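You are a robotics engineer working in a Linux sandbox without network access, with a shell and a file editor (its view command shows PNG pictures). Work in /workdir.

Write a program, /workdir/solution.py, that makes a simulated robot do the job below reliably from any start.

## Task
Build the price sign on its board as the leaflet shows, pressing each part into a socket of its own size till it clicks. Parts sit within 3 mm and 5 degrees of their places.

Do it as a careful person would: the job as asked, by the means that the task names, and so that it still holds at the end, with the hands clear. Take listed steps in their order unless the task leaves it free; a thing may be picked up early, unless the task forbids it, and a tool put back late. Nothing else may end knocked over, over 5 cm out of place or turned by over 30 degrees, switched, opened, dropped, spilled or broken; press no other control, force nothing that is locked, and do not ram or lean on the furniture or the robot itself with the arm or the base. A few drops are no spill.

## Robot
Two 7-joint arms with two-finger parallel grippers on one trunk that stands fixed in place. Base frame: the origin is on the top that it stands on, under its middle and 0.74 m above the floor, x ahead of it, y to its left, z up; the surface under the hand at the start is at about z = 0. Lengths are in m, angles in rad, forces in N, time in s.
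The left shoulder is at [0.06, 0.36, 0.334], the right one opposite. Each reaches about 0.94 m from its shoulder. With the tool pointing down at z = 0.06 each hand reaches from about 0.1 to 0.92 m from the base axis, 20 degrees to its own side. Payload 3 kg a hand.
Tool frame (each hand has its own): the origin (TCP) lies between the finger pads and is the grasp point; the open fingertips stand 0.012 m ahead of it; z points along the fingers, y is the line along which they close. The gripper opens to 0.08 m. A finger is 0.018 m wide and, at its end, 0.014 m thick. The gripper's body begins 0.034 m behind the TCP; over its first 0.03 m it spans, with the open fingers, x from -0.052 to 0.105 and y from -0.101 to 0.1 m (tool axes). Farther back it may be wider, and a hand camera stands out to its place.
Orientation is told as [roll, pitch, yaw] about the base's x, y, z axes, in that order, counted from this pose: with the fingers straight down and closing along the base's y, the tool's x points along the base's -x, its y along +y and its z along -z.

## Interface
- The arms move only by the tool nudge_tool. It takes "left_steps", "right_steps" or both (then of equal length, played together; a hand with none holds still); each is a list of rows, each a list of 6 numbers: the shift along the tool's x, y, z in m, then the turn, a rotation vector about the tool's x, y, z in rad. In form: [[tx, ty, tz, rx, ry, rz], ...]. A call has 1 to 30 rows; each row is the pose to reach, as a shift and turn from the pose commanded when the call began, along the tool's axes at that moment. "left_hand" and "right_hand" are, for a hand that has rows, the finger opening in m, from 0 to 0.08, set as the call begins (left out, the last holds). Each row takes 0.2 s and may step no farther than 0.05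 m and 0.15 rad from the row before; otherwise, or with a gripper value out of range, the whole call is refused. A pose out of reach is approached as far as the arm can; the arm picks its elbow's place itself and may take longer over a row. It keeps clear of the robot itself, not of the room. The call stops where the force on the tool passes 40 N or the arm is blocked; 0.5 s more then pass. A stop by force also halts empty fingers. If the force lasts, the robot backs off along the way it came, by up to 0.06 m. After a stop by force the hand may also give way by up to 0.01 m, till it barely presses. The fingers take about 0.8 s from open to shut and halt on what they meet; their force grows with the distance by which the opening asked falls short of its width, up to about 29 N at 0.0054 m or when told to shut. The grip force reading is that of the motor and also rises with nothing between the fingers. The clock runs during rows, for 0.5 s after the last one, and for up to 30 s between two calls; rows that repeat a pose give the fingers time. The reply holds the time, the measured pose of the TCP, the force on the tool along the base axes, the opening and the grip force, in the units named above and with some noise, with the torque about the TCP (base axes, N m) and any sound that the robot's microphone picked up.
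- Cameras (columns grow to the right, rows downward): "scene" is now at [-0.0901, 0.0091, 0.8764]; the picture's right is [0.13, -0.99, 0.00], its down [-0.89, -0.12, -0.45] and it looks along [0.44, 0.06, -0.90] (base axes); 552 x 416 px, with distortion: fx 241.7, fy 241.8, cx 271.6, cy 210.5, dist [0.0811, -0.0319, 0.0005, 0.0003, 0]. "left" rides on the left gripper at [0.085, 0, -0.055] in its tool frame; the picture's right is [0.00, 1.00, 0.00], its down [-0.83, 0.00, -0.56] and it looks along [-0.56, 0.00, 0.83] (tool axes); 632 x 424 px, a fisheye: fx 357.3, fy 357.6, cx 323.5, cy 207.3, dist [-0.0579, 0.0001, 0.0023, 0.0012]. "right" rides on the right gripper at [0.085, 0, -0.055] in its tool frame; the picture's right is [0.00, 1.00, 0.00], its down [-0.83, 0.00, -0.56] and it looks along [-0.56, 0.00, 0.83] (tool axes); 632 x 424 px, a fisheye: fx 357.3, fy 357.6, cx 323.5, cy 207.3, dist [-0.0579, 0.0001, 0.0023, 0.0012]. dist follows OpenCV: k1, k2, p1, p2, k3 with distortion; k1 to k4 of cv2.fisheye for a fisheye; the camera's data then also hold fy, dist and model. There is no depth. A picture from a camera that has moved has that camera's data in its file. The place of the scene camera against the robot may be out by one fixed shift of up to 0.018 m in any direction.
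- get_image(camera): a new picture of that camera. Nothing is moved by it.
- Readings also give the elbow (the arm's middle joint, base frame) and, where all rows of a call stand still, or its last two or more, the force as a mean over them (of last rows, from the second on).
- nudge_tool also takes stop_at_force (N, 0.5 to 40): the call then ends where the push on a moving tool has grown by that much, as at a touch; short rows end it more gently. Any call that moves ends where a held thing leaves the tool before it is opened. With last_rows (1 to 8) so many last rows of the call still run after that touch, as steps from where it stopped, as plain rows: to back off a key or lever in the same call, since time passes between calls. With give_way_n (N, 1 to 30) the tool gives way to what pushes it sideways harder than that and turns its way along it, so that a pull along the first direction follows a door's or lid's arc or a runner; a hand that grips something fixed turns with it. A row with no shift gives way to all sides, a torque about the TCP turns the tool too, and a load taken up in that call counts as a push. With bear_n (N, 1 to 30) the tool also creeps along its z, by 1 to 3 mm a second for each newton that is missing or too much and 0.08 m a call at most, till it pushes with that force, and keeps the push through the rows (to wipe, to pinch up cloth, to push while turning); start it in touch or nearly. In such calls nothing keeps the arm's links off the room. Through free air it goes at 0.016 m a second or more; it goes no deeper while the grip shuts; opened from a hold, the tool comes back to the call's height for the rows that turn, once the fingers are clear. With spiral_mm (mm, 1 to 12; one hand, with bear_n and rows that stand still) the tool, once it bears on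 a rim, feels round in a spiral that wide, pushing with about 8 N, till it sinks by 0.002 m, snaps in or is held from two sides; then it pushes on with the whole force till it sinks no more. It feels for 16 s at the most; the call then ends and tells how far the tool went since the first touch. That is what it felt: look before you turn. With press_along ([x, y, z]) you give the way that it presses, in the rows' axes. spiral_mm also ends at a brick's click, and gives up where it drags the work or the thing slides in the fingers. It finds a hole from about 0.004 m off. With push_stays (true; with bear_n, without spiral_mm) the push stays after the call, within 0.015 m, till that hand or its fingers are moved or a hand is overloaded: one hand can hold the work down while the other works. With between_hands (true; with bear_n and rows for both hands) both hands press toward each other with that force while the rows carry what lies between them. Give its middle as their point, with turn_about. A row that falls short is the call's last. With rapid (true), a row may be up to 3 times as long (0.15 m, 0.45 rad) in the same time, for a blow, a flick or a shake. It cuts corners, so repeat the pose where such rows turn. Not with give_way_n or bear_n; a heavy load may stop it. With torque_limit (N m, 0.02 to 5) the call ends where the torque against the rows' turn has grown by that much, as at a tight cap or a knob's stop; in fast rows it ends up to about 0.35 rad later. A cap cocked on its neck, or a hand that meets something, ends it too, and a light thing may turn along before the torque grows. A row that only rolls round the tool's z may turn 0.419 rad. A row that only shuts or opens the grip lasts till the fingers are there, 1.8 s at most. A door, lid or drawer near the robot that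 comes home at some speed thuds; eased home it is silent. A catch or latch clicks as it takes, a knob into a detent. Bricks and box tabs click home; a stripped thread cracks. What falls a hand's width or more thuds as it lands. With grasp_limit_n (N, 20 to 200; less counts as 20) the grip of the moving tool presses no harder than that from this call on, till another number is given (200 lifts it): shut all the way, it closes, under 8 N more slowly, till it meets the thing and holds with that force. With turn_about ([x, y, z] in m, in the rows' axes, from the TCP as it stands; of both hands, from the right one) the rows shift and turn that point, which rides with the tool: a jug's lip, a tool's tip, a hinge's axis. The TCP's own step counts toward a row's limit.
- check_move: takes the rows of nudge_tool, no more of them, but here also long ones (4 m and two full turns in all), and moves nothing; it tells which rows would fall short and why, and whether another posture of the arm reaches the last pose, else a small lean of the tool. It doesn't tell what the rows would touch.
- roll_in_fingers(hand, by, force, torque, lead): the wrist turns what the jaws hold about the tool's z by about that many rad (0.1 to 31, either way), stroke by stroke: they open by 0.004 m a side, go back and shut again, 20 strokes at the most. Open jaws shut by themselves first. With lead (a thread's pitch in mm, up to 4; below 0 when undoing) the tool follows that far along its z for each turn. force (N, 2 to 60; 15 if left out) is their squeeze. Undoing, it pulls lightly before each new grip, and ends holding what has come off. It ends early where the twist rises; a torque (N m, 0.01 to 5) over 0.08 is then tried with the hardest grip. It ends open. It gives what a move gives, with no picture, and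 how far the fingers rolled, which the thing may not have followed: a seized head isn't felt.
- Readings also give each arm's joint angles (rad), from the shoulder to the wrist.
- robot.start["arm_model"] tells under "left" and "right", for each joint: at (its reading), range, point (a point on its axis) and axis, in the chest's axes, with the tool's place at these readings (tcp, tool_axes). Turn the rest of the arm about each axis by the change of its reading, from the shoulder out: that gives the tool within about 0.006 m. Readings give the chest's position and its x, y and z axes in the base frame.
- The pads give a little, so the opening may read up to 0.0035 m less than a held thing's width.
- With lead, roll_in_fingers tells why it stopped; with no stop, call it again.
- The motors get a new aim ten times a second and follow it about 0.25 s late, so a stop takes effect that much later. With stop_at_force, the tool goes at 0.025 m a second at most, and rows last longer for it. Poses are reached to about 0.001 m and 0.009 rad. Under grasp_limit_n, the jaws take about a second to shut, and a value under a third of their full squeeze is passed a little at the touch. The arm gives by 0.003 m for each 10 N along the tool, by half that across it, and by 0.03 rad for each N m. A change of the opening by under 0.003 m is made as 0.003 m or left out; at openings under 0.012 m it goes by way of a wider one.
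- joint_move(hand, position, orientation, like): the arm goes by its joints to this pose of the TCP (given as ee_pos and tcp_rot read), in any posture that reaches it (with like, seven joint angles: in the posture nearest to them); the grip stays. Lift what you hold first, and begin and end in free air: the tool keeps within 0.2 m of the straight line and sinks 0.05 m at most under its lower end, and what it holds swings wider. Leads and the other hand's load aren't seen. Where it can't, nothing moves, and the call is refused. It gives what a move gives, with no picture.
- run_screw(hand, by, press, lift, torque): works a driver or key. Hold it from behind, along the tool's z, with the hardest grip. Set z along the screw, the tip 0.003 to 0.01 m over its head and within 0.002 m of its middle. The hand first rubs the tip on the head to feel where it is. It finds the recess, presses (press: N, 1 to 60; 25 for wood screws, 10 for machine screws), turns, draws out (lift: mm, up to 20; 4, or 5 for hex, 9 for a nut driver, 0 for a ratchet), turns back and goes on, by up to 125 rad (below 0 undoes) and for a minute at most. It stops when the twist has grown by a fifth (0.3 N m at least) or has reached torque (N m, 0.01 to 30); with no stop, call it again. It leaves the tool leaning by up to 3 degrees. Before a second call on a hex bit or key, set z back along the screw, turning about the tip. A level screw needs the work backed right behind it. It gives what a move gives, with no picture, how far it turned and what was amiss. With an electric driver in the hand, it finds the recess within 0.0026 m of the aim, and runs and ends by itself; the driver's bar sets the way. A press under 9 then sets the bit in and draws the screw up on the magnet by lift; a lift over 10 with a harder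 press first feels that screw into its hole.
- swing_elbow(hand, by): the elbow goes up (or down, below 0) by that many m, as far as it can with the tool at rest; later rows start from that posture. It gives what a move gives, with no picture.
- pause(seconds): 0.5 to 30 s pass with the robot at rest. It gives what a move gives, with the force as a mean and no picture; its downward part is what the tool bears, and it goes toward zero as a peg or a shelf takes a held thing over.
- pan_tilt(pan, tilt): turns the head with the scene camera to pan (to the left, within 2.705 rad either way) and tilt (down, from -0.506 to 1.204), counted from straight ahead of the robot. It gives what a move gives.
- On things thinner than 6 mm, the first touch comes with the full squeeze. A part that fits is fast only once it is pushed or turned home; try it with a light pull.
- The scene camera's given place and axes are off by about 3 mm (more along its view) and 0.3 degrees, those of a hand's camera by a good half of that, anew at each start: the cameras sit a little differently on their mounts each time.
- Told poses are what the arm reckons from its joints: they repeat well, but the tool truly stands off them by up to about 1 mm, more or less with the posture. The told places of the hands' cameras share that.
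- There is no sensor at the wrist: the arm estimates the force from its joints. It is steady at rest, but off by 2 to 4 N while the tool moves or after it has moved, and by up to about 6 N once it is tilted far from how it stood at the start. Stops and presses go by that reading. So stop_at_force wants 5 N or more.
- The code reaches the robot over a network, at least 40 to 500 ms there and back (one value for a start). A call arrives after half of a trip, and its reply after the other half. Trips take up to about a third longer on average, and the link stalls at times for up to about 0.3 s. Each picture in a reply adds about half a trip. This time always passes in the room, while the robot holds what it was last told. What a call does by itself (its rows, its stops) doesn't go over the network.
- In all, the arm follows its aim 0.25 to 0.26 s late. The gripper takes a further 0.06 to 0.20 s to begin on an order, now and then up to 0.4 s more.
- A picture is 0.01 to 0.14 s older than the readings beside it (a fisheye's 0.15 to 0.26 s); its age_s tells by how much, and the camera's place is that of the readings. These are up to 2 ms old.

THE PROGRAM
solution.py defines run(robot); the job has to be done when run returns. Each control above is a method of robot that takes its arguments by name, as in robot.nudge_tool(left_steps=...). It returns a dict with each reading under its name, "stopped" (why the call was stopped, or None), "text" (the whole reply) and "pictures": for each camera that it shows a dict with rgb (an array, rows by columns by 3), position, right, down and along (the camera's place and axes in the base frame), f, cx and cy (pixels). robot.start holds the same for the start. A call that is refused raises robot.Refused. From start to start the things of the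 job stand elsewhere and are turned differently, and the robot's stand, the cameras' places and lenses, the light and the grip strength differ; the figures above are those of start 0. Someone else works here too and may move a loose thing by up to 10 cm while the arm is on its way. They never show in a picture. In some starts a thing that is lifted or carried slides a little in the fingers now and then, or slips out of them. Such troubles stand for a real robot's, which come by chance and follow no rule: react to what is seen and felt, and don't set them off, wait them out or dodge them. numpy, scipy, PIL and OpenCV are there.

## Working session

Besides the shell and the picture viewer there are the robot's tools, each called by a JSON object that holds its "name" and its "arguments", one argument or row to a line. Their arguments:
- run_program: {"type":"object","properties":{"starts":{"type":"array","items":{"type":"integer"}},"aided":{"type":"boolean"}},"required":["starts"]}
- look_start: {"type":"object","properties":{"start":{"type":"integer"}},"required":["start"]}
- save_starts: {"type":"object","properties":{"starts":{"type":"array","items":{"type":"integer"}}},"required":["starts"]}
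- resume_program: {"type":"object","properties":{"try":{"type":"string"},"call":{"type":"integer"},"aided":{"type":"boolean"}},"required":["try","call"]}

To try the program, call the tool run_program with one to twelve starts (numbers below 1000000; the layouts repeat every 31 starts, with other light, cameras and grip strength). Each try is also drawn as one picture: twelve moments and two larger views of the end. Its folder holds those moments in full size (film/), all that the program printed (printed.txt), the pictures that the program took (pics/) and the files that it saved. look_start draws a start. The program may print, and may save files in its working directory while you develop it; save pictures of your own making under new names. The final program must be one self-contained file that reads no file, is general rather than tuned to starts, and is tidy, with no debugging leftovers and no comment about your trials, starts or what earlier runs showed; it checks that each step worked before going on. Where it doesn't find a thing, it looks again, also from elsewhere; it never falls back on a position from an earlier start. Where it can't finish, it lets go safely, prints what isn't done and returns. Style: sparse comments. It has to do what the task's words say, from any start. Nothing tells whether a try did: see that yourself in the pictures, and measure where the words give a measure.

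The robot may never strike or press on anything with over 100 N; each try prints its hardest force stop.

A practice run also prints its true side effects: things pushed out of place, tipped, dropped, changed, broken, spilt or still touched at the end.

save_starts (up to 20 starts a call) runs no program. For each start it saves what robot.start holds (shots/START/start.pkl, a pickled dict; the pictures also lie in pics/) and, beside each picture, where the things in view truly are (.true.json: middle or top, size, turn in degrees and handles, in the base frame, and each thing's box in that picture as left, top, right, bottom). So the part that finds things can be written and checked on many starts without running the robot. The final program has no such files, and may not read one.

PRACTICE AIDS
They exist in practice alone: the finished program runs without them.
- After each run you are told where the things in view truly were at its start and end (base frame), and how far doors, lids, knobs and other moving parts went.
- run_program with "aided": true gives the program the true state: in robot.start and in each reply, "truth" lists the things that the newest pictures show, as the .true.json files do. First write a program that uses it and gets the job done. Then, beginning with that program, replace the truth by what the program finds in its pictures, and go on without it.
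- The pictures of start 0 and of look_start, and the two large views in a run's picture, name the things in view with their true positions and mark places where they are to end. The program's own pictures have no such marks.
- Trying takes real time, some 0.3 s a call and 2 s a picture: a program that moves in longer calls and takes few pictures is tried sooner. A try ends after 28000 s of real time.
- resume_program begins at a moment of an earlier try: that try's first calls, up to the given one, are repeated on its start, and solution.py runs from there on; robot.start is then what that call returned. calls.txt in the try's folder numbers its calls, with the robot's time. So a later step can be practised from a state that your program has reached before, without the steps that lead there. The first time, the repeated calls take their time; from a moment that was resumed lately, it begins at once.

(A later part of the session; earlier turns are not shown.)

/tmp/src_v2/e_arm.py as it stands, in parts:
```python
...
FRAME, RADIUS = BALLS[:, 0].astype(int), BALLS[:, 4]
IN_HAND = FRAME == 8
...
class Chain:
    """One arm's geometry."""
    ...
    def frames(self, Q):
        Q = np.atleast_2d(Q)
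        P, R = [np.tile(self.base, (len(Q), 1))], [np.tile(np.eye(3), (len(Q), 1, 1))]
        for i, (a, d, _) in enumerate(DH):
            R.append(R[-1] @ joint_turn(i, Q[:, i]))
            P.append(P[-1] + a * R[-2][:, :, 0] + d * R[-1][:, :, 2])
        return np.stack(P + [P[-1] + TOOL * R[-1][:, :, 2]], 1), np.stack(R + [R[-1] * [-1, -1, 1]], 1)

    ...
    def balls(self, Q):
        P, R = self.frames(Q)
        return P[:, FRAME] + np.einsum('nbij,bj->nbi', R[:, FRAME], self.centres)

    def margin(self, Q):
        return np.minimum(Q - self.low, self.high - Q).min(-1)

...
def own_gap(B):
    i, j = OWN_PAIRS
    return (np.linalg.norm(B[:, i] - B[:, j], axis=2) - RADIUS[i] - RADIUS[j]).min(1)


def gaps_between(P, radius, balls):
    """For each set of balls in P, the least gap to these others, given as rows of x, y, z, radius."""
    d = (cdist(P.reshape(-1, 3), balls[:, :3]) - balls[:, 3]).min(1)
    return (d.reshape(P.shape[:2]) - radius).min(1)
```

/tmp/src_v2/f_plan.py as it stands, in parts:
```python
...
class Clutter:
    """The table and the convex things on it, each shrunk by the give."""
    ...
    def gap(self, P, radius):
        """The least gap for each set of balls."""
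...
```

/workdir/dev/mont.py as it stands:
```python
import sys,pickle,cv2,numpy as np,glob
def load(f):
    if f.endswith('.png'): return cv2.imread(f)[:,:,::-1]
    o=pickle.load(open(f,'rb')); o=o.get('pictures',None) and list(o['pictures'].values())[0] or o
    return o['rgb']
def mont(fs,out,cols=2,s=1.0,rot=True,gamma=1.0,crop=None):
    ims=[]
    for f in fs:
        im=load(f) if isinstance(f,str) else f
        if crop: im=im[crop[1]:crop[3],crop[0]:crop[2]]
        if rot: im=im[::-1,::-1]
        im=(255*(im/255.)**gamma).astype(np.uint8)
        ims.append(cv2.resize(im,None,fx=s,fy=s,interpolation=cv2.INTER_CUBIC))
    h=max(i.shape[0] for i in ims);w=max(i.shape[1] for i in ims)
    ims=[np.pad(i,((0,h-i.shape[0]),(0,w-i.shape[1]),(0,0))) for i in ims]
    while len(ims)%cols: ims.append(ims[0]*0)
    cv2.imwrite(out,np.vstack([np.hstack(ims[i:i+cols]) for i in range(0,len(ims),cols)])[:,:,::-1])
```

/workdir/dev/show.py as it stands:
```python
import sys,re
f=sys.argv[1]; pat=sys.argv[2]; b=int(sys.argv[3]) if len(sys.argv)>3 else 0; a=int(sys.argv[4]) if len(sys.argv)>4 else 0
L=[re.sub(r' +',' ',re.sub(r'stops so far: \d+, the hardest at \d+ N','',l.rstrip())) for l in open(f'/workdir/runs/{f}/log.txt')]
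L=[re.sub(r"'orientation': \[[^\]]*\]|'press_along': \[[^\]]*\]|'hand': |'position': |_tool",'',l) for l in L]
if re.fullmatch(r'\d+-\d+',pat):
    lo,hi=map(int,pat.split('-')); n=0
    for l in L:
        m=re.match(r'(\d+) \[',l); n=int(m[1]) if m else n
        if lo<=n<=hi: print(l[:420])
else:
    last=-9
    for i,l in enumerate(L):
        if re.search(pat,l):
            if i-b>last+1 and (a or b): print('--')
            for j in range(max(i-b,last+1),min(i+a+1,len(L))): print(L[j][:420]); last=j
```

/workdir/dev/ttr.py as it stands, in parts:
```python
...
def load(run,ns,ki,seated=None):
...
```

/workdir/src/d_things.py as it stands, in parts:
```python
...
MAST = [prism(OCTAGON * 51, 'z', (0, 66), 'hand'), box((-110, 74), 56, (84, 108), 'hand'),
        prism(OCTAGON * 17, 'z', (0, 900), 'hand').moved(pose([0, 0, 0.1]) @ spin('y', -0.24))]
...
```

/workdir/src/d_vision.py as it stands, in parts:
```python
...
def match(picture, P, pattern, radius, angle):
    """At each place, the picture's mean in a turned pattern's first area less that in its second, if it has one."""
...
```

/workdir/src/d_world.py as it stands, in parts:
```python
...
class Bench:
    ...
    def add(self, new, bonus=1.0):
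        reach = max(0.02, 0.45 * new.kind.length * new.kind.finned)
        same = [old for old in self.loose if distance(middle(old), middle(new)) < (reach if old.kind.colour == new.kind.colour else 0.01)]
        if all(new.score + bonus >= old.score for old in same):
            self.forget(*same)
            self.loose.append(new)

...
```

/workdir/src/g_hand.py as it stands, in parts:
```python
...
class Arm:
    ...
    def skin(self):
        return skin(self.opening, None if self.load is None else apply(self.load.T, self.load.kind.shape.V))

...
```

```bash
cd /workdir; cat dev/common.py | head -30; cat > dev/refs.py <<'E'
from common import *
import re,glob,ast
rows=[]
for f in sorted(glob.glob('/workdir/runs/02[0-9]_*/log.txt')):
    q={'left':None,'right':None}
    for l in open(f):
        m=re.match(r"REFUSED joint_move (\{.*\}) (.*)",l)
        if m:
            d=ast.literal_eval(m[1]); s=d['hand']
            if None not in [x is not None or None for x in q.values()]: rows.append((f.split('/')[3],n,s,q[s],np.array(d['like']),q['left' if s=='right' else 'right'],m[2]))
            continue
        m=re.match(r"(\d+) \[\d+\] (\w+) (\{.*\}) -> .*?q=\[([^\]]*)\]",l)
        if m:
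            n=int(m[1]); s='left' if ("'hand': 'left'" in m[3] or 'left_steps' in m[3] or "'camera': 'left'" in m[3]) else 'right'
            new=np.array(m[4].split(),float)
            if m[2]=='joint_move' and all(x is not None for x in q.values()): rows.append((f.split('/')[3],n,s,q[s],new,q['left' if s=='right' else 'right'],''))
            q[s]=new
import pickle; pickle.dump(rows,open('refs.pkl','wb'))
from collections import Counter
print(Counter(r[6] for r in rows))
E
cd dev; python3 refs.py
```

```text
import pickle,sys,glob,json,time,os
SRC=os.environ.get('SRC','/workdir/src')
def use(*names):
    exec(compile(''.join(open(f'{SRC}/{n}.py').read() for n in names),'src','exec'),globals())
import os
use(*sorted(f[:-3] for f in os.listdir(SRC) if f.endswith('.py')))
np.set_printoptions(precision=2,suppress=True,linewidth=170)
def toolpose(o,side): return pose(o[side+'_ee_pos'],Rotation.from_euler('xyz',o[side+'_tcp_rot']).as_matrix()@DOWN)
def snapview(f):
    o=pickle.load(open(f,'rb')); side=list(o['pictures'])[0]; return View(o['pictures'][side]),o,side
def overlay(v,items,s=3,pad=25,gamma=0.6,whole=False):
    pts=[]
    for shape,T,others in items:
        P,n,c=outline(v,shape,T,others); pts.append(v.project(apply(T,P)))
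    pts=np.vstack(pts); lo=np.maximum(pts.min(0)-pad,0).astype(int); hi=np.minimum(pts.max(0)+pad,v.size).astype(int)
    if whole: lo,hi=np.array([0,0]),v.size
    im=(255*(v.rgb[lo[1]:hi[1],lo[0]:hi[0]]/255)**gamma).astype(np.uint8); im=cv2.resize(im,None,fx=s,fy=s,interpolation=cv2.INTER_CUBIC)
    for p in pts: cv2.circle(im,tuple((((p-lo+0.5)*s-0.5)*16).astype(int)),16,(255,255,0),-1,cv2.LINE_AA,4)
    return im
from mont import mont
def draw(v,solids,s=1.5,im=None,col=(255,0,0)):
    if im is None: im=cv2.resize((255*(v.rgb/255)**0.6).astype(np.uint8),None,fx=s,fy=s,interpolation=cv2.INTER_CUBIC)
    for so in solids:
        for a,b,_,_ in so.edges():
            P=np.linspace(a,b,20); ok=(unit(P-v.eye)@v.T[:3,2])>0.3
            if ok.sum()>1: cv2.polylines(im,[((v.project(P[ok])+0.5)*s).astype(np.int32)],False,col,1)
    return im
def loadview(f):
    d=pickle.load(open(f,'rb')); return View(d['pic'],d['T'])
def surveyview(f):
Counter({'': 4473, 'it found no way there; nothing moved': 181})
```

```bash
cd /workdir/dev; cat > refs2.py <<'E'
from common import *
rows=pickle.load(open('refs.pkl','rb'))
C={s:Chain(s) for s in('left','right')}
mast=Clutter(MAST,floor=-1); links=(FRAME>1)&~IN_HAND
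def feats(s,Q,qo):
    c=C[s]; o=C['left' if s=='right' else 'right']; B=c.balls(Q); Bo=np.c_[o.balls(qo)[0],RADIUS]
    P,R=c.frames(Q); h=skin(0.03); H=h[:,:3]@R[:,8].transpose(0,2,1)+P[:,8:]
    return np.array([own_gap(B),mast.gap(B[:,links],RADIUS[links]),mast.gap(H,h[:,3]),gaps_between(B[:,links],RADIUS[links],Bo[~IN_HAND]),gaps_between(H,h[:,3],Bo[~IN_HAND]),gaps_between(B[:,links],RADIUS[links],Bo[IN_HAND]),c.margin(Q)])*1e3
print('own linkmast handmast link-link hand-link link-hand margin')
seen=set()
for r in rows:
    if r[6]:
        key=(r[0],tuple(r[3].round(1)))
        if key in seen: continue
        seen.add(key)
        F=feats(r[2],np.linspace(r[3],r[4],30),r[5])
        print(r[0],r[1],r[2][0],'start',F[:,0].round().astype(int),'goal',F[:,-1].round().astype(int),'min',F.min(1).round().astype(int), round(abs(r[3]-r[4]).max(),2))
A=np.array([feats(r[2],r[4][None],r[5])[:,0] for r in rows if not r[6]])
print(np.percentile(A,[0,0.1,1,5],axis=0).round())
E
python3 refs2.py
```

```text
own linkmast handmast link-link hand-link link-hand margin
024_start12 298 l start [122 268 397 517 605 536 616] goal [138 195 187 308 454 355  97] min [122 195 187 308 454 355  97] 0.69
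024_start12 346 l start [128 219 328 477 645 537 356] goal [150 210 233 331 387 336 307] min [127 195 233 331 387 336 307] 1.79
024_start12 347 l start [137 195 315 431 495 396 516] goal [150 210 233 331 387 336 307] min [137 195 233 331 387 336 307] 0.88
024_start12 461 l start [129 264 388 148 146 170 596] goal [ 63 268 448 194 294 197 177] min [ 63 264 388 148 146 170 177] 1.29
024_start12 571 l start [152 204 343 492 628 919 496] goal [136 195 188 446 478 808 177] min [136 195 188 446 478 808 177] 0.93
024_start12 600 l start [145 265 486 225 255 193 406] goal [ 92 268 467 251 332 208 177] min [ 92 265 467 225 255 193 177] 0.77
024_start12 717 l start [128 251 406 144 171 164 606] goal [ 60 268 458 212 329 202 187] min [ 60 251 406 144 171 164 187] 1.24
024_start12 736 r start [134 139 237  89  60 192 147] goal [149 196 257 236 221 390 387] min [134 126 222  88  48 192 147] 1.78
024_start26 203 l start [154 195 300 448 634 488 316] goal [103 268 417 521 664 634 292] min [103 195 300 448 634 488 292] 2.65
024_start26 204 l start [148 242 332 500 661 560 396] goal [103 268 417 521 664 634 292] min [103 242 332 500 650 560 292] 1.38
024_start26 216 r start [142 133 156 107  53  84 647] goal [129 116  67 308 237 284 147] min [129 116  67 107  53  84 147] 1.29
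024_start26 295 l start [145 191 258 400 538 400 206] goal [116 159 155 317 403 282 366] min [116 159 155 317 403 282 206] 2.1
024_start26 560 r start [ 52 206 259 427 601 509 246] goal [ 27 248 215 504 548 523 176] min [ 27 206 215 427 548 509 176] 0.81
024_start26 593 r start [128 210 243 274 368 201 197] goal [144 244 350 105 169 161 936] min [128 210 243 105 169 161 197] 1.84
024_start26 658 l start [108 195 362 447 669 538 247] goal [148 181 451 241 196 303 287] min [108 181 301 241 196 303 247] 1.05
024_start28 156 l start [ 80 196 486 449 765 563 157] goal [ 45 205 539 458 814 601 336] min [ 45 195 486 448 765 563 157] 0.89
024_start28 192 l start [133 195 254 356 357 351 447] goal [127 202 232 392 395 348 457] min [127 195 232 356 357 348 447] 0.67
024_start28 267 r start [117 136 159 369 318 828 146] goal [143 128 165  68  56 535 707] min [117 125 153  68  56 535 146] 1.25
024_start28 422 l start [154 129 164  95  24 218 617] goal [ 74 111 179 409 356 349 147] min [ 74  99  94  95  24 205 147] 1.3
024_start28 510 l start [115 108  71 219 224 545 386] goal [118 193 183 367 323 635 447] min [105  91  71 219 224 545 386] 1.14
024_start28 629 l start [ 50 268 359 417 669 495  86] goal [139 222 226 381 376 298 407] min [ 50 222 226 381 376 298  86] 2.34
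024_start30 28 l start [ 97 207 319 441 657 488 147] goal [ 83 252 246 507 579 578 366] min [ 83 207 246 441 579 488 147] 1.67
024_start30 130 r start [ 40 169 140 506 420 951 156] goal [138 268 264 357 329 774 506] min [ 40 169 138 357 329 774 156] 0.83
024_start30 267 l start [ 85 241 356 354 513 393 277] goal [124 244 329 357 474 396 276] min [ 85 241 329 354 474 393 276] 0.55
024_start5 29 r start [160 110 206  47  44 200 697] goal [146 196 262 194 227 224 377] min [146 110 205  47  41 176 377] 1.3
025_start0 285 l start [131  58 233 265 419 424  67] goal [ 60 240 172 520 487 702 207] min [ 60  58 172 265 419 422  67] 1.95
025_start0 286 l start [136 200 309 383 462 464 137] goal [118 253 302 508 553 599 197] min [118 200 302 383 462 464 137] 0.51
025_start0 803 l start [ 51 118 112 305 387 728  86] goal [ 60 240 172 547 500 971 207] min [ 51 116 101 305 387 728  86] 1.42
025_start11 179 l start [141 216 242 138  54  94 346] goal [ 45 244 332 319 367 304  82] min [ 45 195 242 138  54  94  82] 2.13
025_start11 180 l start [137 196 298 288 292 239 296] goal [ 45 244 332 319 367 304  82] min [ 45 195 298 288 292 239  82] 1.37
025_start11 315 l start [140 218 284 113 169  97 286] goal [ 65 244 308 132 164 106 247] min [ 65 218 281 113 164  97 247] 0.89
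025_start11 335 l start [ 54 225 315 421 628 490 116] goal [119 150 238 287 423 277 306] min [ 54 150 235 287 423 277 116] 0.68
025_start11 361 l start [131 213 552 190 401 183 356] goal [120 268 436 214 299 186 307] min [120 213 436 190 299 177 307] 1.4
025_start11 362 l start [138 234 540 195 392 177 366] goal [120 268 436 214 299 186 307] min [120 234 436 195 299 177 307] 0.74
025_start11 649 r start [128 196 368 485 591 927 936] goal [156  95  83  88  28 573 886] min [128  95  78  88  28 573 886] 0.77
025_start11 650 r start [145 207 289 298 349 789 916] goal [156  95  83  88  28 573 886] min [145  95  78  88  28 573 886] 0.4
025_start11 651 r start [151 184 170 202 200 686 906] goal [156  95  83  88  28 573 886] min [151  95  77  88  28 573 886] 0.23
025_start11 652 r start [154 134  92 139 107 622 896] goal [156  95  83  88  28 573 886] min [154  95  76  88  28 573 886] 0.12
025_start11 653 r start [157 101  71 109  63 592 916] goal [150  95  84  87  25 573 837] min [150  95  71  87  25 573 837] 0.25
025_start11 654 r start [154 106  76  98  45 583 926] goal [150  95  84  87  25 573 837] min [150  95  76  87  25 573 837] 0.15
025_start11 655 r start [155 175 177 151 123 649 836] goal [154  84  84  88  27 574 876] min [154  84  84  88  27 574 836] 0.5
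025_start11 656 r start [154 127  97 112  79 599 856] goal [154  84  84  88  27 574 876] min [154  84  84  88  27 574 856] 0.28
025_start11 657 r start [154 106  88 100  49 581 866] goal [154  84  84  88  27 574 876] min [154  84  84  88  27 574 866] 0.16
025_start11 658 r start [156 128 106 122  84 600 846] goal [155  53  84  59  26 545 902] min [155  53  84  59  26 545 846] 0.5
025_start11 659 r start [156 101  95  87  51 572 876] goal [155  53  84  59  26 545 902] min [155  53  84  59  26 545 876] 0.29
025_start11 660 r start [155  80  89  76  42 562 886] goal [155  53  84  59  26 545 902] min [155  53  84  59  26 545 886] 0.19
025_start11 661 r start [114 196 388 333 462 816 597] goal [130  99  84  88  27 573 537] min [114  99  76  88  27 573 537] 0.78
025_start11 662 r start [124 146 211 185 235 669 627] goal [130  99  84  88  27 573 537] min [124  99  75  88  27 573 537] 0.42
025_start11 663 r start [128 105 107 129 115 616 647] goal [130  99  84  88  27 573 537] min [128  99  73  88  27 573 537] 0.22
025_start11 664 r start [131 103  73 107  67 590 657] goal [130  99  84  88  27 573 537] min [130  99  73  88  27 573 537] 0.16
025_start11 666 r start [133  72  33  93  75 578 657] goal [157  94  80  87  26 574 906] min [133  72  33  86  26 574 657] 0.46
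025_start11 667 r start [147  88  53  87  49 575 837] goal [157  94  80  87  26 574 906] min [147  88  53  87  26 574 837] 0.19
025_start11 668 r start [157 112  98 117  55 600 956] goal [155  91  84  85  23 571 876] min [155  91  84  85  23 571 876] 0.51
025_start11 669 r start [157 104  88 102  39 587 916] goal [155  91  84  85  23 571 876] min [155  91  84  85  23 571 876] 0.25
025_start11 670 r start [155 102  84  96  34 582 896] goal [155  91  84  85  23 571 876] min [155  91  84  85  23 571 876] 0.13
025_start11 671 r start [156  99  85 129  66 611 886] goal [139  95  84  87  25 573 707] min [139  95  78  87  25 573 707] 0.4
025_start11 672 r start [149 101  79 103  41 589 817] goal [139  95  84  87  25 573 707] min [139  95  79  87  25 573 707] 0.23
025_start11 673 r start [146  97  78  91  29 578 777] goal [139  95  84  87  25 573 707] min [139  94  78  87  25 573 707] 0.15
025_start11 674 r start [ 156  159  180  165  145  640 1117] goal [154  76  80  84  29 568 876] min [153  76  80  84  29 568 876] 0.89
025_start11 675 r start [154 121 110 110  67 593 996] goal [154  76  80  84  29 568 876] min [154  76  80  84  29 568 876] 0.45
025_start11 676 r start [154 107  97  93  38 579 936] goal [154  76  80  84  29 568 876] min [154  76  80  84  29 568 876] 0.25
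025_start11 677 r start [154  94  90  88  33 575 906] goal [154  76  80  84  29 568 876] min [154  76  80  84  29 568 876] 0.13
025_start11 681 l start [136 196 292 408 503 397 416] goal [ 30 110  84 302 390 355 122] min [ 30 110  79 302 390 339 122] 0.76
025_start11 682 l start [126 166 162 342 437 338 316] goal [ 30 110  84 302 390 355 122] min [ 30 110  80 302 390 337 122] 0.38
025_start11 683 l start [ 80 119  92 328 400 334 266] goal [ 30 110  84 302 390 355 122] min [ 30 110  79 302 390 334 122] 0.26
025_start11 684 l start [ 53 116  81 314 394 342 236] goal [ 30 110  84 302 390 355 122] min [ 30 110  81 302 390 342 122] 0.21
025_start11 694 l start [ 29  71  61 287 356 390 117] goal [ 45 123  96 279 251 352 326] min [ 29  53  16 277 251 352 117] 0.75
025_start11 695 l start [ 35  80  37 305 268 360 217] goal [ 48 130 106 282 254 345 336] min [ 35  80  30 278 252 345 217] 0.41
025_start11 697 l start [ 47 131 108 281 252 343 336] goal [ 26 216 173 491 436 441 236] min [ 26 131 108 281 252 319 236] 1.0
025_start11 699 l start [ 33 202 199 367 356 341 286] goal [ 26 216 173 491 436 441 236] min [ 26 202 173 367 356 341 236] 0.52
025_start12 208 l start [136 197 568 155 285 227 346] goal [ 82 203 481 159 335 227 127] min [ 82 197 481 155 285 227 127] 0.79
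025_start12 327 l start [147 259 529 445 761 540 556] goal [128 264 626 509 931 591 662] min [128 259 529 445 761 540 556] 1.0
025_start12 416 l start [ 97 195 206 419 507 393 326] goal [143 221 217 307 469 342 107] min [ 97 195 198 307 457 342 107] 0.95
025_start12 576 l start [127 262 354 521 643 580 416] goal [ 65 268 453 521 727 625 157] min [ 65 262 354 521 643 580 157] 1.35
025_start12 686 l start [ 70 268 419 394 719 479 136] goal [130 197 187 365 480 348 137] min [ 70 197 187 365 480 348 136] 1.85
025_start12 727 l start [110 267 586 113 284 155 216] goal [ 95 268 472 110 199 154 147] min [ 95 267 472 110 199 154 147] 1.28
025_start12 728 l start [126 268 580 109 269 154 276] goal [ 95 268 472 110 199 154 147] min [ 95 268 472 109 199 154 147] 0.68
025_start12 821 l start [147 265 541  53 211 107 476] goal [109 268 528  82 237 115 207] min [109 265 528  53 211 107 207] 1.02
025_start12 943 l start [153 204 541  89 192 153 436] goal [102 207 543  89 225 153 306] min [102 204 541  89 192 153 306] 0.7
025_start12 944 l start [122 206 561  89 225 153 326] goal [ 64 209 464  89 209 151 127] min [ 64 206 464  89 209 151 127] 0.56
025_start12 963 r start [132 139 236  90  68 199 117] goal [149 196 242 228 208 387 327] min [132 127 219  81  48 199 117] 1.78
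025_start12 1071 l start [105 268 534 521 830 620 506] goal [ 76 152 205 330 489 328 166] min [ 76 152 205 330 489 328 166] 2.25
025_start12 1072 l start [129 255 301 481 585 470 336] goal [ 76 152 205 330 489 328 166] min [ 76 152 205 330 489 328 166] 1.13
025_start13 355 r start [ 72 158 202 359 515 358 126] goal [ 39 260 239 516 515 463 306] min [ 39 158 202 359 427 358 126] 2.05
025_start13 550 r start [140 133 273 281 454 584 377] goal [ 45 226 214 519 454 802 166] min [ 45 133 214 281 445 584 166] 2.3
025_start22 41 l start [141 214 546 403 797 326 537] goal [ 87 241 318 391 512 347  77] min [ 87 214 318 391 512 326  77] 1.39
025_start22 42 l start [154 228 486 413 688 336 647] goal [ 87 241 318 391 512 347  77] min [ 87 228 318 391 512 336  77] 0.69
025_start22 44 l start [ 94 234 319 392 512 341  77] goal [ 89 222 170 371 338 303 307] min [ 89 222 170 371 338 303  77] 1.06
025_start22 102 l start [115 249 277 216 150 176 286] goal [ 68 226 250 177 206 133 157] min [ 68 226 246 177 150 133 157] 0.94
025_start22 150 l start [ 46 196 254  90  52  70 326] goal [ 43 197 203 179 170 131 137] min [ 31 196 203  90  52  70 137] 0.96
025_start22 297 l start [ 67 222 477 478 757 555 222] goal [ 61 228 290 485 621 549 256] min [ 61 222 290 478 621 549 222] 1.26
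025_start22 608 r start [120 127 100 138  76 381 446] goal [137 209 242 439 373 509 307] min [120 108  86 138  76 377 307] 1.22
025_start22 610 r start [126 143 144 290 242 419 477] goal [137 209 242 439 373 509 307] min [126 143 144 290 242 419 307] 0.59
025_start22 815 l start [ 74 201 442 456 724 555 257] goal [ 26 220 157 493 464 492  77] min [ 26 201 157 456 464 492  77] 1.7
025_start22 989 l start [132 198 272 462 593 763 196] goal [ 69 244 351 509 654 876 216] min [ 69 198 272 462 593 763 196] 0.96
025_start25 60 l start [126 112  65 240 212 674 166] goal [141  54  18 169 258 593 117] min [126  51  18 169 212 593 117] 1.25
025_start25 61 l start [153  80  59 183 255 616 366] goal [141  54  18 169 258 593 117] min [141  51  18 169 255 593 117] 0.65
025_start25 146 l start [ 63 201 300 493 616 942 266] goal [126 259 527 544 951 980 157] min [ 63 195 298 483 616 930 157] 1.99
025_start25 318 l start [ 30 247 240 494 566 531 206] goal [ 79 244 297 499 613 590 336] min [ 18 244 239 494 562 510 206] 1.5
025_start25 978 l start [101 186 253 329 574 359 236] goal [138 262 319 521 582 543 647] min [101 186 245 329 463 359 236] 1.75
025_start28 187 l start [ 81 237 341 495 642 559 266] goal [106 261 401 449 703 532 246] min [ 81 237 341 449 642 532 246] 1.01
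025_start28 188 l start [105 246 402 496 711 564 266] goal [106 261 401 449 703 532 246] min [105 246 399 449 703 532 246] 0.57
025_start28 514 l start [145 151 180 271 215 536 636] goal [145 212 238 429 364 664 357] min [145 151 180 271 215 536 357] 0.74
025_start9 26 l start [ 91 208 402 463 725 537 156] goal [ 46 246 283 503 603 573 306] min [ 46 208 283 463 591 537 156] 2.31
025_start9 55 l start [ 34 227 207 353 538 420 137] goal [ 77 267 234 521 562 556 346] min [ 34 227 207 353 536 420 137] 1.12
025_start9 165 l start [ 71 195 406 448 697 601 287] goal [ 51 195 236 448 516 508 146] min [ 51 195 236 448 516 508 146] 0.68
025_start9 167 l start [ 49 195 238 448 521 513 146] goal [101 173 246 396 512 393 336] min [ 49 171 227 396 512 393 146] 1.04
025_start9 273 l start [157 173 226 268 379 241 426] goal [ 78 180 240 474 466 429 296] min [ 78 173 226 268 367 241 296] 1.46
025_start9 294 r start [ 141   94  152   29   51  494 1167] goal [ 144   98  106   49   32  516 1096] min [ 141   94  106   29   32  494 1096] 0.2
025_start9 295 r start [ 142   97  130   36   53  503 1156] goal [ 144   98  106   49   32  516 1096] min [ 142   97  106   36   32  503 1096] 0.1
025_start9 296 r start [ 146  125  118   56   44  525 1106] goal [ 149  114  105   69   28  536 1076] min [ 146  114  104   56   28  525 1076] 0.25
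025_start9 297 r start [ 147  122  110   61   36  529 1096] goal [ 149  114  105   69   28  536 1076] min [ 147  114  105   61   28  529 1076] 0.13
025_start9 298 r start [ 157  159  180   89   92  557 1097] goal [153 113 106  67  27 534 967] min [153 113 106  67  27 534 967] 0.3
025_start9 299 r start [ 157  139  138   89   71  555 1037] goal [153 113 106  67  27 534 967] min [153 113 106  67  27 534 967] 0.16
025_start9 300 r start [ 152  151  184   78  128  549 1107] goal [ 144   98  106   49   32  516 1096] min [ 144   98  106   49   32  516 1096] 0.41
025_start9 301 r start [ 149  125  148   56   77  529 1137] goal [ 144   98  106   49   32  516 1096] min [ 144   98  106   49   32  516 1096] 0.23
025_start9 302 r start [ 147  115  127   53   51  524 1116] goal [ 144   98  106   49   32  516 1096] min [ 144   98  106   49   32  516 1096] 0.15
025_start9 303 r start [136 163 142 118 127 565 677] goal [136 111 105  67  26 534 647] min [136 111 104  67  26 534 647] 0.37
025_start9 304 r start [136 131 127  86  73 547 667] goal [136 111 105  67  26 534 647] min [136 111 103  67  26 534 647] 0.18
025_start9 306 r start [147 122 112  72  43 539 887] goal [ 153  114  107   67   28  536 1076] min [147 114 105  67  28 536 887] 0.24
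025_start9 307 r start [153 117 106  73  36 541 987] goal [ 153  114  107   67   28  536 1076] min [153 114 104  67  28 536 987] 0.11
025_start9 308 r start [ 150  194  177   96   45  536 1107] goal [127 117 106  72  33 540 517] min [127 117 106  71  33 531 517] 0.64
025_start9 309 r start [143 152 146  74  60 529 837] goal [127 117 106  72  33 540 517] min [127 117 106  69  32 529 517] 0.36
025_start9 310 r start [133 129 121  66  35 533 657] goal [127 117 106  72  33 540 517] min [127 117 106  66  32 533 517] 0.14
025_start9 311 r start [135 150 174 100  93 557 197] goal [ 146  111  104   55   27  522 1086] min [135 111 103  55  27 522 197] 1.3
025_start9 312 r start [147 136 141  75  91 539 787] goal [ 146  111  104   55   27  522 1086] min [146 111 103  55  27 522 787] 0.64
025_start9 313 r start [ 153  126  121   67   57  534 1057] goal [ 146  111  104   55   27  522 1086] min [ 146  111  104   55   27  522 1057] 0.33
025_start9 314 r start [ 149  119  111   65   41  533 1086] goal [ 146  111  104   55   27  522 1086] min [ 146  111  104   55   27  522 1086] 0.16
025_start9 315 r start [ 143  189  138  106  103  549 1117] goal [143 112 104  68  27 537 777] min [143 112 104  68  27 537 777] 0.4
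025_start9 316 r start [148 141 133  87  84 540 957] goal [143 112 104  68  27 537 777] min [143 112 104  68  27 537 777] 0.23
025_start9 317 r start [146 138 129  71  50 534 867] goal [143 112 104  68  27 537 777] min [143 112 104  68  27 534 777] 0.11
025_start9 331 r start [153 195 207  94  46 520 967] goal [131 127 108  64  28 528 657] min [125 127 100  64  28 520 657] 1.97
025_start9 332 r start [130 150 147  81 109 533 807] goal [131 127 108  64  28 528 657] min [125 127 101  64  28 528 657] 0.98
025_start9 333 r start [125 137 115  78  85 537 737] goal [131 127 108  64  28 528 657] min [125 127 100  64  28 528 657] 0.48
025_start9 334 r start [127 136 101  73  57 536 717] goal [131 127 108  64  28 528 657] min [127 127 101  64  28 528 657] 0.23
025_start9 335 r start [ 141  147  121   72   66  530 1037] goal [ 153  131  107   64   28  531 1047] min [ 141  131  107   64   28  530 1037] 0.3
025_start9 336 r start [ 146  140  118   74   54  533 1037] goal [ 153  131  107   64   28  531 1047] min [ 146  131  107   64   28  531 1037] 0.17
025_start9 337 r start [ 156  165  133   52   57  509 1147] goal [ 163  138  107   68   33  535 1086] min [ 156  138  107   52   33  509 1086] 0.16
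025_start9 338 r start [124 195 258 201 185 628 827] goal [111 134 105  67  31 534 207] min [111 134 105  67  31 534 207] 0.62
025_start9 339 r start [119 195 175 122 117 574 567] goal [111 134 105  67  31 534 207] min [111 134 105  67  31 534 207] 0.36
025_start9 340 r start [117 146 147  91  90 551 437] goal [111 134 105  67  31 534 207] min [111 134 105  67  31 534 207] 0.23
025_start9 341 r start [115 138 125  81  58 542 357] goal [111 134 105  67  31 534 207] min [111 134 105  67  31 534 207] 0.15
025_start9 342 r start [ 95 198 127 408 446 872 346] goal [ 166   99  108   47   35  516 1106] min [ 95  99 108  47  35 516 346] 1.84
025_start9 343 r start [140 200 141 244 262 704 726] goal [ 166   99  108   47   35  516 1106] min [140  99 108  47  35 516 726] 0.94
025_start9 344 r start [155 156 125 139 151 607 916] goal [ 166   99  108   47   35  516 1106] min [155  99 108  47  35 516 916] 0.51
025_start9 345 r start [ 161  134  112   86   92  558 1016] goal [ 166   99  108   47   35  516 1106] min [ 161   99  108   47   35  516 1016] 0.24
025_start9 347 r start [ 163  119  112   76   63  544 1066] goal [ 165   77  108   40   32  508 1097] min [ 163   77  106   40   32  508 1066] 0.27
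025_start9 348 r start [ 165  106  107   60   43  528 1086] goal [ 165   77  108   40   32  508 1097] min [ 165   77  105   40   32  508 1086] 0.2
025_start9 349 r start [ 165  104  111   59   42  527 1096] goal [ 165   77  108   40   32  508 1097] min [ 165   77  106   40   32  508 1096] 0.2
025_start9 350 r start [ 154  132  130   93   85  561 1096] goal [ 155  133  106   67   31  558 1086] min [ 154  129  105   67   31  558 1086] 0.42
025_start9 351 r start [ 155  134  121   91   58  559 1096] goal [ 155  133  106   67   31  558 1086] min [ 155  131  105   67   31  558 1086] 0.23
025_start9 352 r start [ 156  131  114   80   46  560 1086] goal [ 155  133  106   67   31  558 1086] min [ 155  131  105   67   31  558 1086] 0.13
025_start9 353 r start [ 146  163  179  150  149  619 1007] goal [139 125 105  67  31 559 827] min [139 125 105  67  31 559 827] 0.31
025_start9 354 r start [142 147 153 121  88 599 917] goal [139 125 105  67  31 559 827] min [139 125 105  67  31 559 827] 0.16
025_start9 355 r start [ 150  132  115   79   61  545 1076] goal [ 164  136  105   62   28  529 1096] min [ 150  132  104   62   28  529 1076] 0.35
025_start9 356 r start [ 157  137  114   78   46  540 1086] goal [ 164  136  105   62   28  529 1096] min [ 157  136  104   62   28  529 1086] 0.2
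025_start9 357 r start [ 162  143  105   65   33  530 1096] goal [ 164  136  105   62   28  529 1096] min [ 162  136  104   62   28  529 1096] 0.08
025_start9 374 l start [ 61 116 147 279 290 362 326] goal [ 54 163 157 419 435 481 217] min [ 54 114 133 279 290 362 217] 1.37
025_start9 375 l start [ 93 126 153 353 346 401 296] goal [ 54 163 157 419 435 481 217] min [ 54 126 134 353 346 401 217] 0.69
[[ 12.  15.   2.  13.  22.  31.  32.]
 [ 22.  31.   7.  26.  30.  40.  66.]
 [ 40.  53.  32.  50.  46.  75.  97.]
 [ 70.  96.  92.  84.  54.  92. 176.]]
```

```bash
cd /workdir/dev; cat > refs3.py <<'E'
from common import *
rows=pickle.load(open('refs.pkl','rb'))
C={s:Chain(s) for s in('left','right')}
def feats(s,Q,qo):
    c=C[s]; o=C['left' if s=='right' else 'right']; B=c.balls(Q); Bo=np.c_[o.balls(qo)[0],RADIUS]
    P,R=c.frames(Q); h=skin(0.03); H=h[:,:3]@R[:,8].transpose(0,2,1)+P[:,8:]
    d=np.hypot(*(H[0,:,:2]-o.base[:2]).T)-h[:,3]; i=d.argmin()
    return np.r_[gaps_between(B[:,FRAME>1],RADIUS[FRAME>1],Bo[FRAME==0]),gaps_between(B[:,FRAME>1],RADIUS[FRAME>1],Bo[FRAME==1]),gaps_between(H,h[:,3],Bo[FRAME==0]),d[i],H[0,i]-o.base,h[i,:3]]*1e3
out=[]
for r in rows:
    F=feats(r[2],r[4][None],r[5])
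    if F[0]<45: out.append((F[0],r[0],r[1],r[2][0],'REF' if r[6] else 'ok ',F.round().astype(int)))
last=None
for o in sorted(out,key=lambda o:o[0]):
    k=(o[1],o[4],tuple(o[5][:4]//3))
    if k!=last: print(*o[1:])
    last=k
E
python3 refs3.py
```

```text
025_start11 668 r REF [ 21  26  23  94  68 -86 133 -20  90 -62]
025_start11 665 r REF [ 22  28  25  95  70 -86 133 -20  90 -62]
025_start11 666 r REF [ 23  31  26  97  69 -89 154 -20  90 -88]
025_start11 655 r REF [ 23  30  27  98  74 -86 130 -20  90 -62]
025_start11 658 r REF [ 23  29  26  97  74 -86 132 -20  90 -62]
025_start11 661 r REF [ 24  30  27  98  75 -86 132 -20  90 -62]
025_start11 649 r REF [ 25  31  28  99  74 -87 157 -20  90 -88]
025_start11 674 r REF [ 26  34  29 100  74 -90 153 -20  90 -88]
025_start11 673 r ok  [ 26  34  29 100  72 -92 153 -20  90 -88]
025_start11 670 r ok  [ 28  38  34 106  80 -92 105 -13  90 -46]
025_start11 677 r ok  [  28   35   33  104   65 -101  114   13   90  -46]
025_start25 787 l ok  [ 28  34  30  99  70  91 133  20  90 -62]
025_start13 230 r ok  [  28   41   33  102   38 -106  126   97    9  -60]
025_start9 303 r REF [ 30  30  26  92  89 -62 152  20  90 -62]
025_start9 305 r REF [ 30  31  27  93  89 -63 150  20  90 -62]
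025_start9 346 r REF [ 31  34  28  95  92 -62 148 -20 -90 -62]
025_start9 331 r REF [ 31  30  28  93  92 -59 155 -20 -90 -62]
024_start5 162 r ok  [  32   44   36  105   -9 -116  126   97    9  -60]
025_start11 162 r ok  [ 33  41  35 104 102 -63 155 -20 -90 -88]
025_start11 669 r ok  [  33   45   39  111   68 -107  147   20   90  -88]
025_start9 350 r REF [ 34  35  31  97  95 -61 151 -20 -90 -62]
025_start9 287 r ok  [ 34  36  31  98  96 -62 150  20  90 -62]
025_start9 338 r REF [ 34  36  31  98  96 -62 150 -20 -90 -62]
025_start9 228 r ok  [ 34  36  34  98 103 -49 168  20  90 -88]
025_start9 353 r REF [ 35  35  31  97  94 -63 152 -20 -90 -62]
025_start11 676 r ok  [ 35  39  38 108  75 -99 162  20  90 -88]
025_start9 346 r REF [ 35  34  32  97  96 -59 156 -20 -90 -62]
025_start9 294 r REF [ 35  38  32  99  96 -64 148  20  90 -62]
025_start9 308 r REF [ 36  38  33 100  97 -63 148  20  90 -62]
025_start11 672 r ok  [ 36  43  41 112  86 -95 115 -13  90 -46]
025_start9 337 r REF [ 36  37  33  99  97 -63 152 -20 -90 -62]
024_start30 333 r ok  [  37   44   36  104   37 -115  156   20  -90  -88]
025_start9 310 r ok  [ 38  42  35 103 103 -61 141  20  90 -62]
024_start28 104 r ok  [ 38  37  37 100  91 -72 148 -20  90 -62]
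025_start9 307 r ok  [ 38  45  36 105 100 -68 137  20  90 -62]
025_start28 105 r ok  [ 38  38  37 101  91 -74 172 -20  90 -88]
025_start9 357 r ok  [ 38  34  35  97  93 -64 161 -20 -90 -62]
025_start11 654 r ok  [ 38  48  45 115  93 -93 149 -20  90 -88]
025_start9 342 r REF [ 38  40  35 102  99 -64 151 -20 -90 -62]
025_start9 297 r ok  [ 39  41  36 103 102 -61 148  20  90 -62]
025_start11 660 r ok  [  40   37   42  108   72 -102  136   13   90  -46]
024_start5 476 l ok  [ 41  53  47 117 126  23 125  97  -9 -60]
025_start9 797 r ok  [  41   36   42  107   50 -113  183   20   90  -88]
022_start16 30 r ok  [ 41  45  41 107 109 -58 138 -20  90 -62]
025_start22 362 r ok  [ 42  41  43 110 126  -1 174 -20  90 -88]
025_start9 314 r ok  [ 43  46  41 107 106 -63 144  20  90 -62]
025_start9 182 r ok  [  44   45   45  112   51 -117  171  -20  -90  -88]
025_start9 349 r ok  [ 44  49  42 110 105 -70 144 -20 -90 -62]
025_start9 306 r ok  [ 45  51  43 112 107 -69 135  20  90 -62]
025_start11 549 r ok  [ 45  38  46 110 126   8 147 -13  90 -46]
```

```bash
cd /workdir; for r in runs/02[45]_*; do r=$(basename $r); python3 dev/show.py $r '# press_top' 5 0 | grep -E "stop_at_force': 24|press_top|proud" | sed -E "s/\{.*\} -> t=[0-9.]+//; s/q=\[[^]]*\]//; s/^/$r /" | cut -c1-230; done
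```

```text
025_start0  # proud (0.2s) 1.99
025_start0 659 [1664] nudge  p=[383.4 -10.2 50.4]  F=[-1.1, -0.7, 1.2] w=0.0 g=22.0 stopped in row 13 (right hand): the force on the tool changed by as much as was asked; the commanded pose now lies on the row's line, as far along
025_start0  # press_top (0.0s) True
025_start11  # proud (0.1s) 1.46
025_start11 378 [954] nudge  p=[274.2 496. 48.6]  F=[1.2, -1.9, 3.2] w=0.0 g=20.6 stopped in row 13 (left hand): the force on the tool changed by as much as was asked; the commanded pose now lies on the row's line, as far along as
025_start11  # press_top (0.0s) True
025_start11 552 [1350] nudge  p=[275.2 356.7 49.1]  F=[-2.8, -9.4, 19.1] w=0.0 g=19.3
025_start11  # press_top (0.0s) True
025_start11  # proud (0.2s) 0.9
025_start11 729 [1717] nudge  p=[301.9 379.1 48.9]  F=[-2.2, -7.4, 17.7] w=0.0 g=21.3
025_start11  # press_top (0.0s) True
025_start11  # proud (0.2s) 2.37
025_start11 754 [1762] nudge  p=[332.4 296.7 50. ]  F=[-5.8, -8.6, 19.7] w=0.0 g=20.2
025_start11  # press_top (0.0s) True
025_start12  # proud (0.2s) 1.09
025_start12 743 [1749] nudge  p=[170.5 605.2 48.5]  F=[0.8, 0.5, 2.8] w=0.0 g=23.8 stopped in row 13 (left hand): the force on the tool changed by as much as was asked; the commanded pose now lies on the row's line, as far along a
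025_start12  # press_top (0.0s) True
025_start12  # proud (0.2s) 0.81
025_start12 836 [1928] nudge  p=[128.2 617. 48.6]  F=[1.3, 0.3, 2.9] w=0.0 g=23.1 stopped in row 13 (left hand): the force on the tool changed by as much as was asked; the commanded pose now lies on the row's line, as far along as
025_start12  # press_top (0.0s) True
025_start12  # proud (0.2s) 2.29
025_start12 906 [2056] nudge  p=[214.4 622.7 50.6]  F=[1.0, 1.0, 3.2] w=0.0 g=22.3 stopped in row 13 (left hand): the force on the tool changed by as much as was asked; the commanded pose now lies on the row's line, as far along a
025_start12  # press_top (0.0s) True
025_start13  # proud (0.2s) 2.18
025_start13 768 [1868] nudge  p=[ 293. -101.5 50.6]  F=[-0.2, 0.6, 0.3] w=0.0 g=22.3 stopped in row 13 (right hand): the force on the tool changed by as much as was asked; the commanded pose now lies on the row's line, as far alon
025_start13  # press_top (0.0s) True
025_start22  # proud (0.2s) 1.41
025_start22 433 [1050] nudge  p=[421.1 255.4 48.6]  F=[1.2, 0.4, -0.8] w=0.0 g=20.5 stopped in row 13 (left hand): the force on the tool changed by as much as was asked; the commanded pose now lies on the row's line, as far along 
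025_start22  # press_top (0.0s) True
025_start22  # proud (0.2s) 1.95
025_start22 806 [1857] nudge  p=[467.9 312.6 50.6]  F=[-1.0, 2.8, -0.4] w=0.0 g=21.6 stopped in row 13 (left hand): the force on the tool changed by as much as was asked; the commanded pose now lies on the row's line, as far along
025_start22  # press_top (0.0s) True
025_start25  # proud (0.1s) 0.72
025_start25 133 [437] nudge  p=[241.8 177.7 48.9]  F=[-0.6, 0.2, -0.3] w=0.0 g=27.2 stopped in row 13 (right hand): the force on the tool changed by as much as was asked; the commanded pose now lies on the row's line, as far along
025_start25  # press_top (0.0s) True
025_start25 351 [952] nudge  p=[276.7 209.4 55.1]  F=[1.0, -0.6, 3.0] w=0.0 g=27.0 stopped in row 13 (right hand): the force on the tool changed by as much as was asked; the commanded pose now lies on the row's line, as far along 
025_start25  # press_top (0.0s) False
025_start25 367 [1000] nudge  p=[275.6 209.4 55.3]  F=[0.5, 0.4, 3.0] w=0.0 g=27.3 stopped in row 13 (right hand): the force on the tool changed by as much as was asked; the commanded pose now lies on the row's line, as far along 
025_start25  # press_top (0.0s) False
025_start25 407 [1106] nudge  p=[273.2 206.8 52.8]  F=[0.7, -1.2, 1.5] w=0.0 g=20.0 stopped in row 13 (right hand): the force on the tool changed by as much as was asked; the commanded pose now lies on the row's line, as far along
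025_start25  # press_top (0.0s) False
025_start25 423 [1150] nudge  p=[273.7 203.4 53. ]  F=[-0.1, -0.2, 1.8] w=0.0 g=19.9 stopped in row 12 (right hand): the force on the tool changed by as much as was asked; the commanded pose now lies on the row's line, as far alon
025_start25  # press_top (0.0s) False
025_start25 441 [1197] nudge  p=[274.5 204.4 53.1]  F=[-1.5, 0.3, 3.2] w=0.0 g=19.6 stopped in row 13 (right hand): the force on the tool changed by as much as was asked; the commanded pose now lies on the row's line, as far along
025_start25  # press_top (0.0s) False
025_start25 459 [1240] nudge  p=[273.4 202.2 52.9]  F=[0.9, 0.3, 2.4] w=0.0 g=19.9 stopped in row 12 (right hand): the force on the tool changed by as much as was asked; the commanded pose now lies on the row's line, as far along 
025_start25  # press_top (0.0s) False
025_start25 477 [1286] nudge  p=[274.3 203.9 52.7]  F=[-1.4, -1.8, 3.4] w=0.0 g=19.3 stopped in row 12 (right hand): the force on the tool changed by as much as was asked; the commanded pose now lies on the row's line, as far alon
025_start25  # press_top (0.0s) False
025_start25  # proud (0.2s) 2.55
025_start25 897 [2317] nudge  p=[297.8 9.3 50.2]  F=[-0.7, -2.4, 2.4] w=0.0 g=27.4 stopped in row 13 (right hand): the force on the tool changed by as much as was asked; the commanded pose now lies on the row's line, as far along 
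025_start25  # press_top (0.0s) True
025_start28  # proud (0.2s) 2.31
025_start28 627 [1598] nudge  p=[296.2 97.3 50.2]  F=[-0.9, 0.6, 1.1] w=0.0 g=32.5 stopped in row 13 (left hand): the force on the tool changed by as much as was asked; the commanded pose now lies on the row's line, as far along a
025_start28  # press_top (0.0s) True
025_start9  # proud (0.2s) 2.4
025_start9 718 [1726] nudge  p=[246.5 27.2 50.6]  F=[0.2, 2.0, 1.9] w=0.0 g=25.0 stopped in row 13 (left hand): the force on the tool changed by as much as was asked; the commanded pose now lies on the row's line, as far along as 
025_start9  # press_top (0.0s) True
```

```bash
cd /workdir; python3 dev/show.py 025_start11 717-731 | cut -c1-520 | sed -E "s/q=\[[^]]*\]//"; echo; for r in runs/02[45]_*; do r=$(basename $r); grep -E "stop_at_force': 24" runs/$r/log.txt | grep -c snap; done | tr '\n' ' '; grep -h "stop_at_force': 24" runs/025_start0/log.txt
```

```text
717 [1688] get_image {'camera': 'right'} ->
 # fit_board (0.1s) 0.85 n=688 [-0.39 -0.13 -0.81 -1.67 -1.64 -5.78]
 # locate (0.0s) 0.83 n=68 [-0.35 0.04 0.93 1.8 -3.78 -0.53]
718 [1689] nudge {'right_steps': '1 rows to [-0.28 0.74 14.12 -2.21 3.81 8.94]'} -> t=1211.6 p=[301.3 378.3 69.9]  F=[-0.4, 0.2, 0.1] w=0.0112 g=27.9
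719 [1692] nudge {'right_steps': '1 rows to [-0.26 -0.16 22.52 -0.2 3.78 -0.06]', 'stop_at_force': 12} -> t=1213.1 p=[301.6 378.1 47.1]  F=[-0.2, 1.4, 0.0] w=0.0112 g=28.3
720 [1693] get_image {'camera': 'right'} ->
 # fit_board (0.1s) 0.77 n=600 [-0.09 0.14 -0.77 -0.76 -0.07 0.96]
 # locate (0.0s) 0.78 n=72 [ 0.39 0.04 1.44 3.61 -67.46 0.61]
721 [1695] nudge {'right_steps': '1 rows to [-1.01 0.04 3.75 10.41 66.24 -0.28]'} -> t=1214.3 p=[303.2 378.4 44.1]  F=[0.4, -0.6, 0.5] w=0.0112 g=27.9
722 [1706] nudge {'right_steps': '3 rows to [0. 0. 0. 0. 0. 0.]', 'bear_n': 25, , 'spiral_mm': 3} -> t=1219.7 p=[303. 376.9 38.6]  F=[-1.0, 0.3, 3.3] w=0.0112 g=27.7 stopped in row 3 (right hand): it sank and bears again, or is held from two sides; the commanded pose is now the measured one the right tool went since the first touch: [-0.0001, -0.0016, 0.0] stopped in row 3 (rig
 # bear (0.0s) clicked False
723 [1707] nudge {'right_steps': '1 rows to [-0.48 -0.05 6.98 0. 0. 0. ]', 'stop_at_force': 22} -> t=1220.5 p=[302.9 377.2 38.3]  F=[-3.2, -6.2, 14.5] w=0.0112 g=27.9
724 [1710] nudge {'right_steps': '3 rows to [0. 0. 0. 0. 0. 0.]', 'right_hand': 0.018000000000000002} -> t=1222.9 p=[302.9 377.1 38.7]  F=[-0.1, 0.5, -0.5] w=0.0182 g=0.1
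725 [1711] nudge {'right_steps': '2 rows to [ 3.06 0.31 -44.89 0. 0. 0. ]'} -> t=1223.9 p=[302.4 376.7 75.6]  F=[-0.3, 0.8, -0.4] w=0.0182 g=0.1
726 [1712] get_image {'camera': 'right'} ->
 # fit_board (0.2s) 0.86 n=738 [ 1.28 -0.03 -1.45 -2.3 -1.46 3.05]
 # proud (0.2s) 0.9
727 [1714] nudge {'right_steps': '3 rows to [0. 0. 0. 0. 0. 0.]', 'right_hand': 0.0} -> t=1225.6 p=[302.5 377. 76. ]  F=[-0.6, 0.8, -0.3] w=0.0 g=20.7
728 [1715] nudge {'right_steps': '1 rows to [ 0.36 1.07 12.06 6.95 -68. 1.27]'} -> t=1226.4 p=[301.9 378.5 64.5]  F=[-1.5, 0.6, 0.0] w=0.0 g=20.3
729 [1717] nudge {'right_steps': '13 rows to [ 0.48 -0.41 25.5 2. -5. 1.5 ]', 'stop_at_force': 24} -> t=1229.6 p=[301.9 379.1 48.9]  F=[-2.2, -7.4, 17.7] w=0.0 g=21.3
730 [1719] nudge {'right_steps': '2 rows to [ -0.52 -2.46 -26.69 -8.96 68. -0.83]'} -> t=1230.7 p=[301.4 375.2 65.2]  F=[-0.2, 1.8, 0.1] w=0.0 g=20.9 heard: snap
 # press_top (0.0s) True
 # insert (1.2s) done
 # mount (3.6s) ok
 # seating_grips (0.1s) left [1.42, 1.72]
 # seating_grips (0.0s) right [0.86, 1.17]
 # choose (0.1s) ==== right cost 1.56 blue driver/1 [313.47 234.85 10. ] 91 s=0.71 spot None
731 [1721] joint_move {'right', [0.3812, 0.3021, 0.0958], 'like': [0.78, 0.98, 0.53, -1.28, -0.65, 2.06, 1.08], } -> t=1232.4 p=[381.6 301.4 96.2]  F=[0.0, 0.0, 0.0] w=0.0 g=20.7

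1 0 1 1 1 0 0 1 2 0 1 1 0 0 659 [1664] nudge_tool {'right_steps': '13 rows to [ 0.    0.55 24.5  -3.    2.   -0.3 ]', 'stop_at_force': 24} -> t=1248.6 p=[383.4 -10.2  50.4] q=[-0.07  0.56  0.78 -2.39 -0.9   2.64  0.02] F=[-1.1, -0.7, 1.2] w=0.0 g=22.0 stopped in row 13 (right hand): the force on the tool changed by as much as was asked; the commanded pose now lies on the row's line, as far along as the tool got stopped in row 13 (right hand): the force on the tool changed by as much as was asked; the commanded pose now lies on the row's line, as far along as the tool got
```

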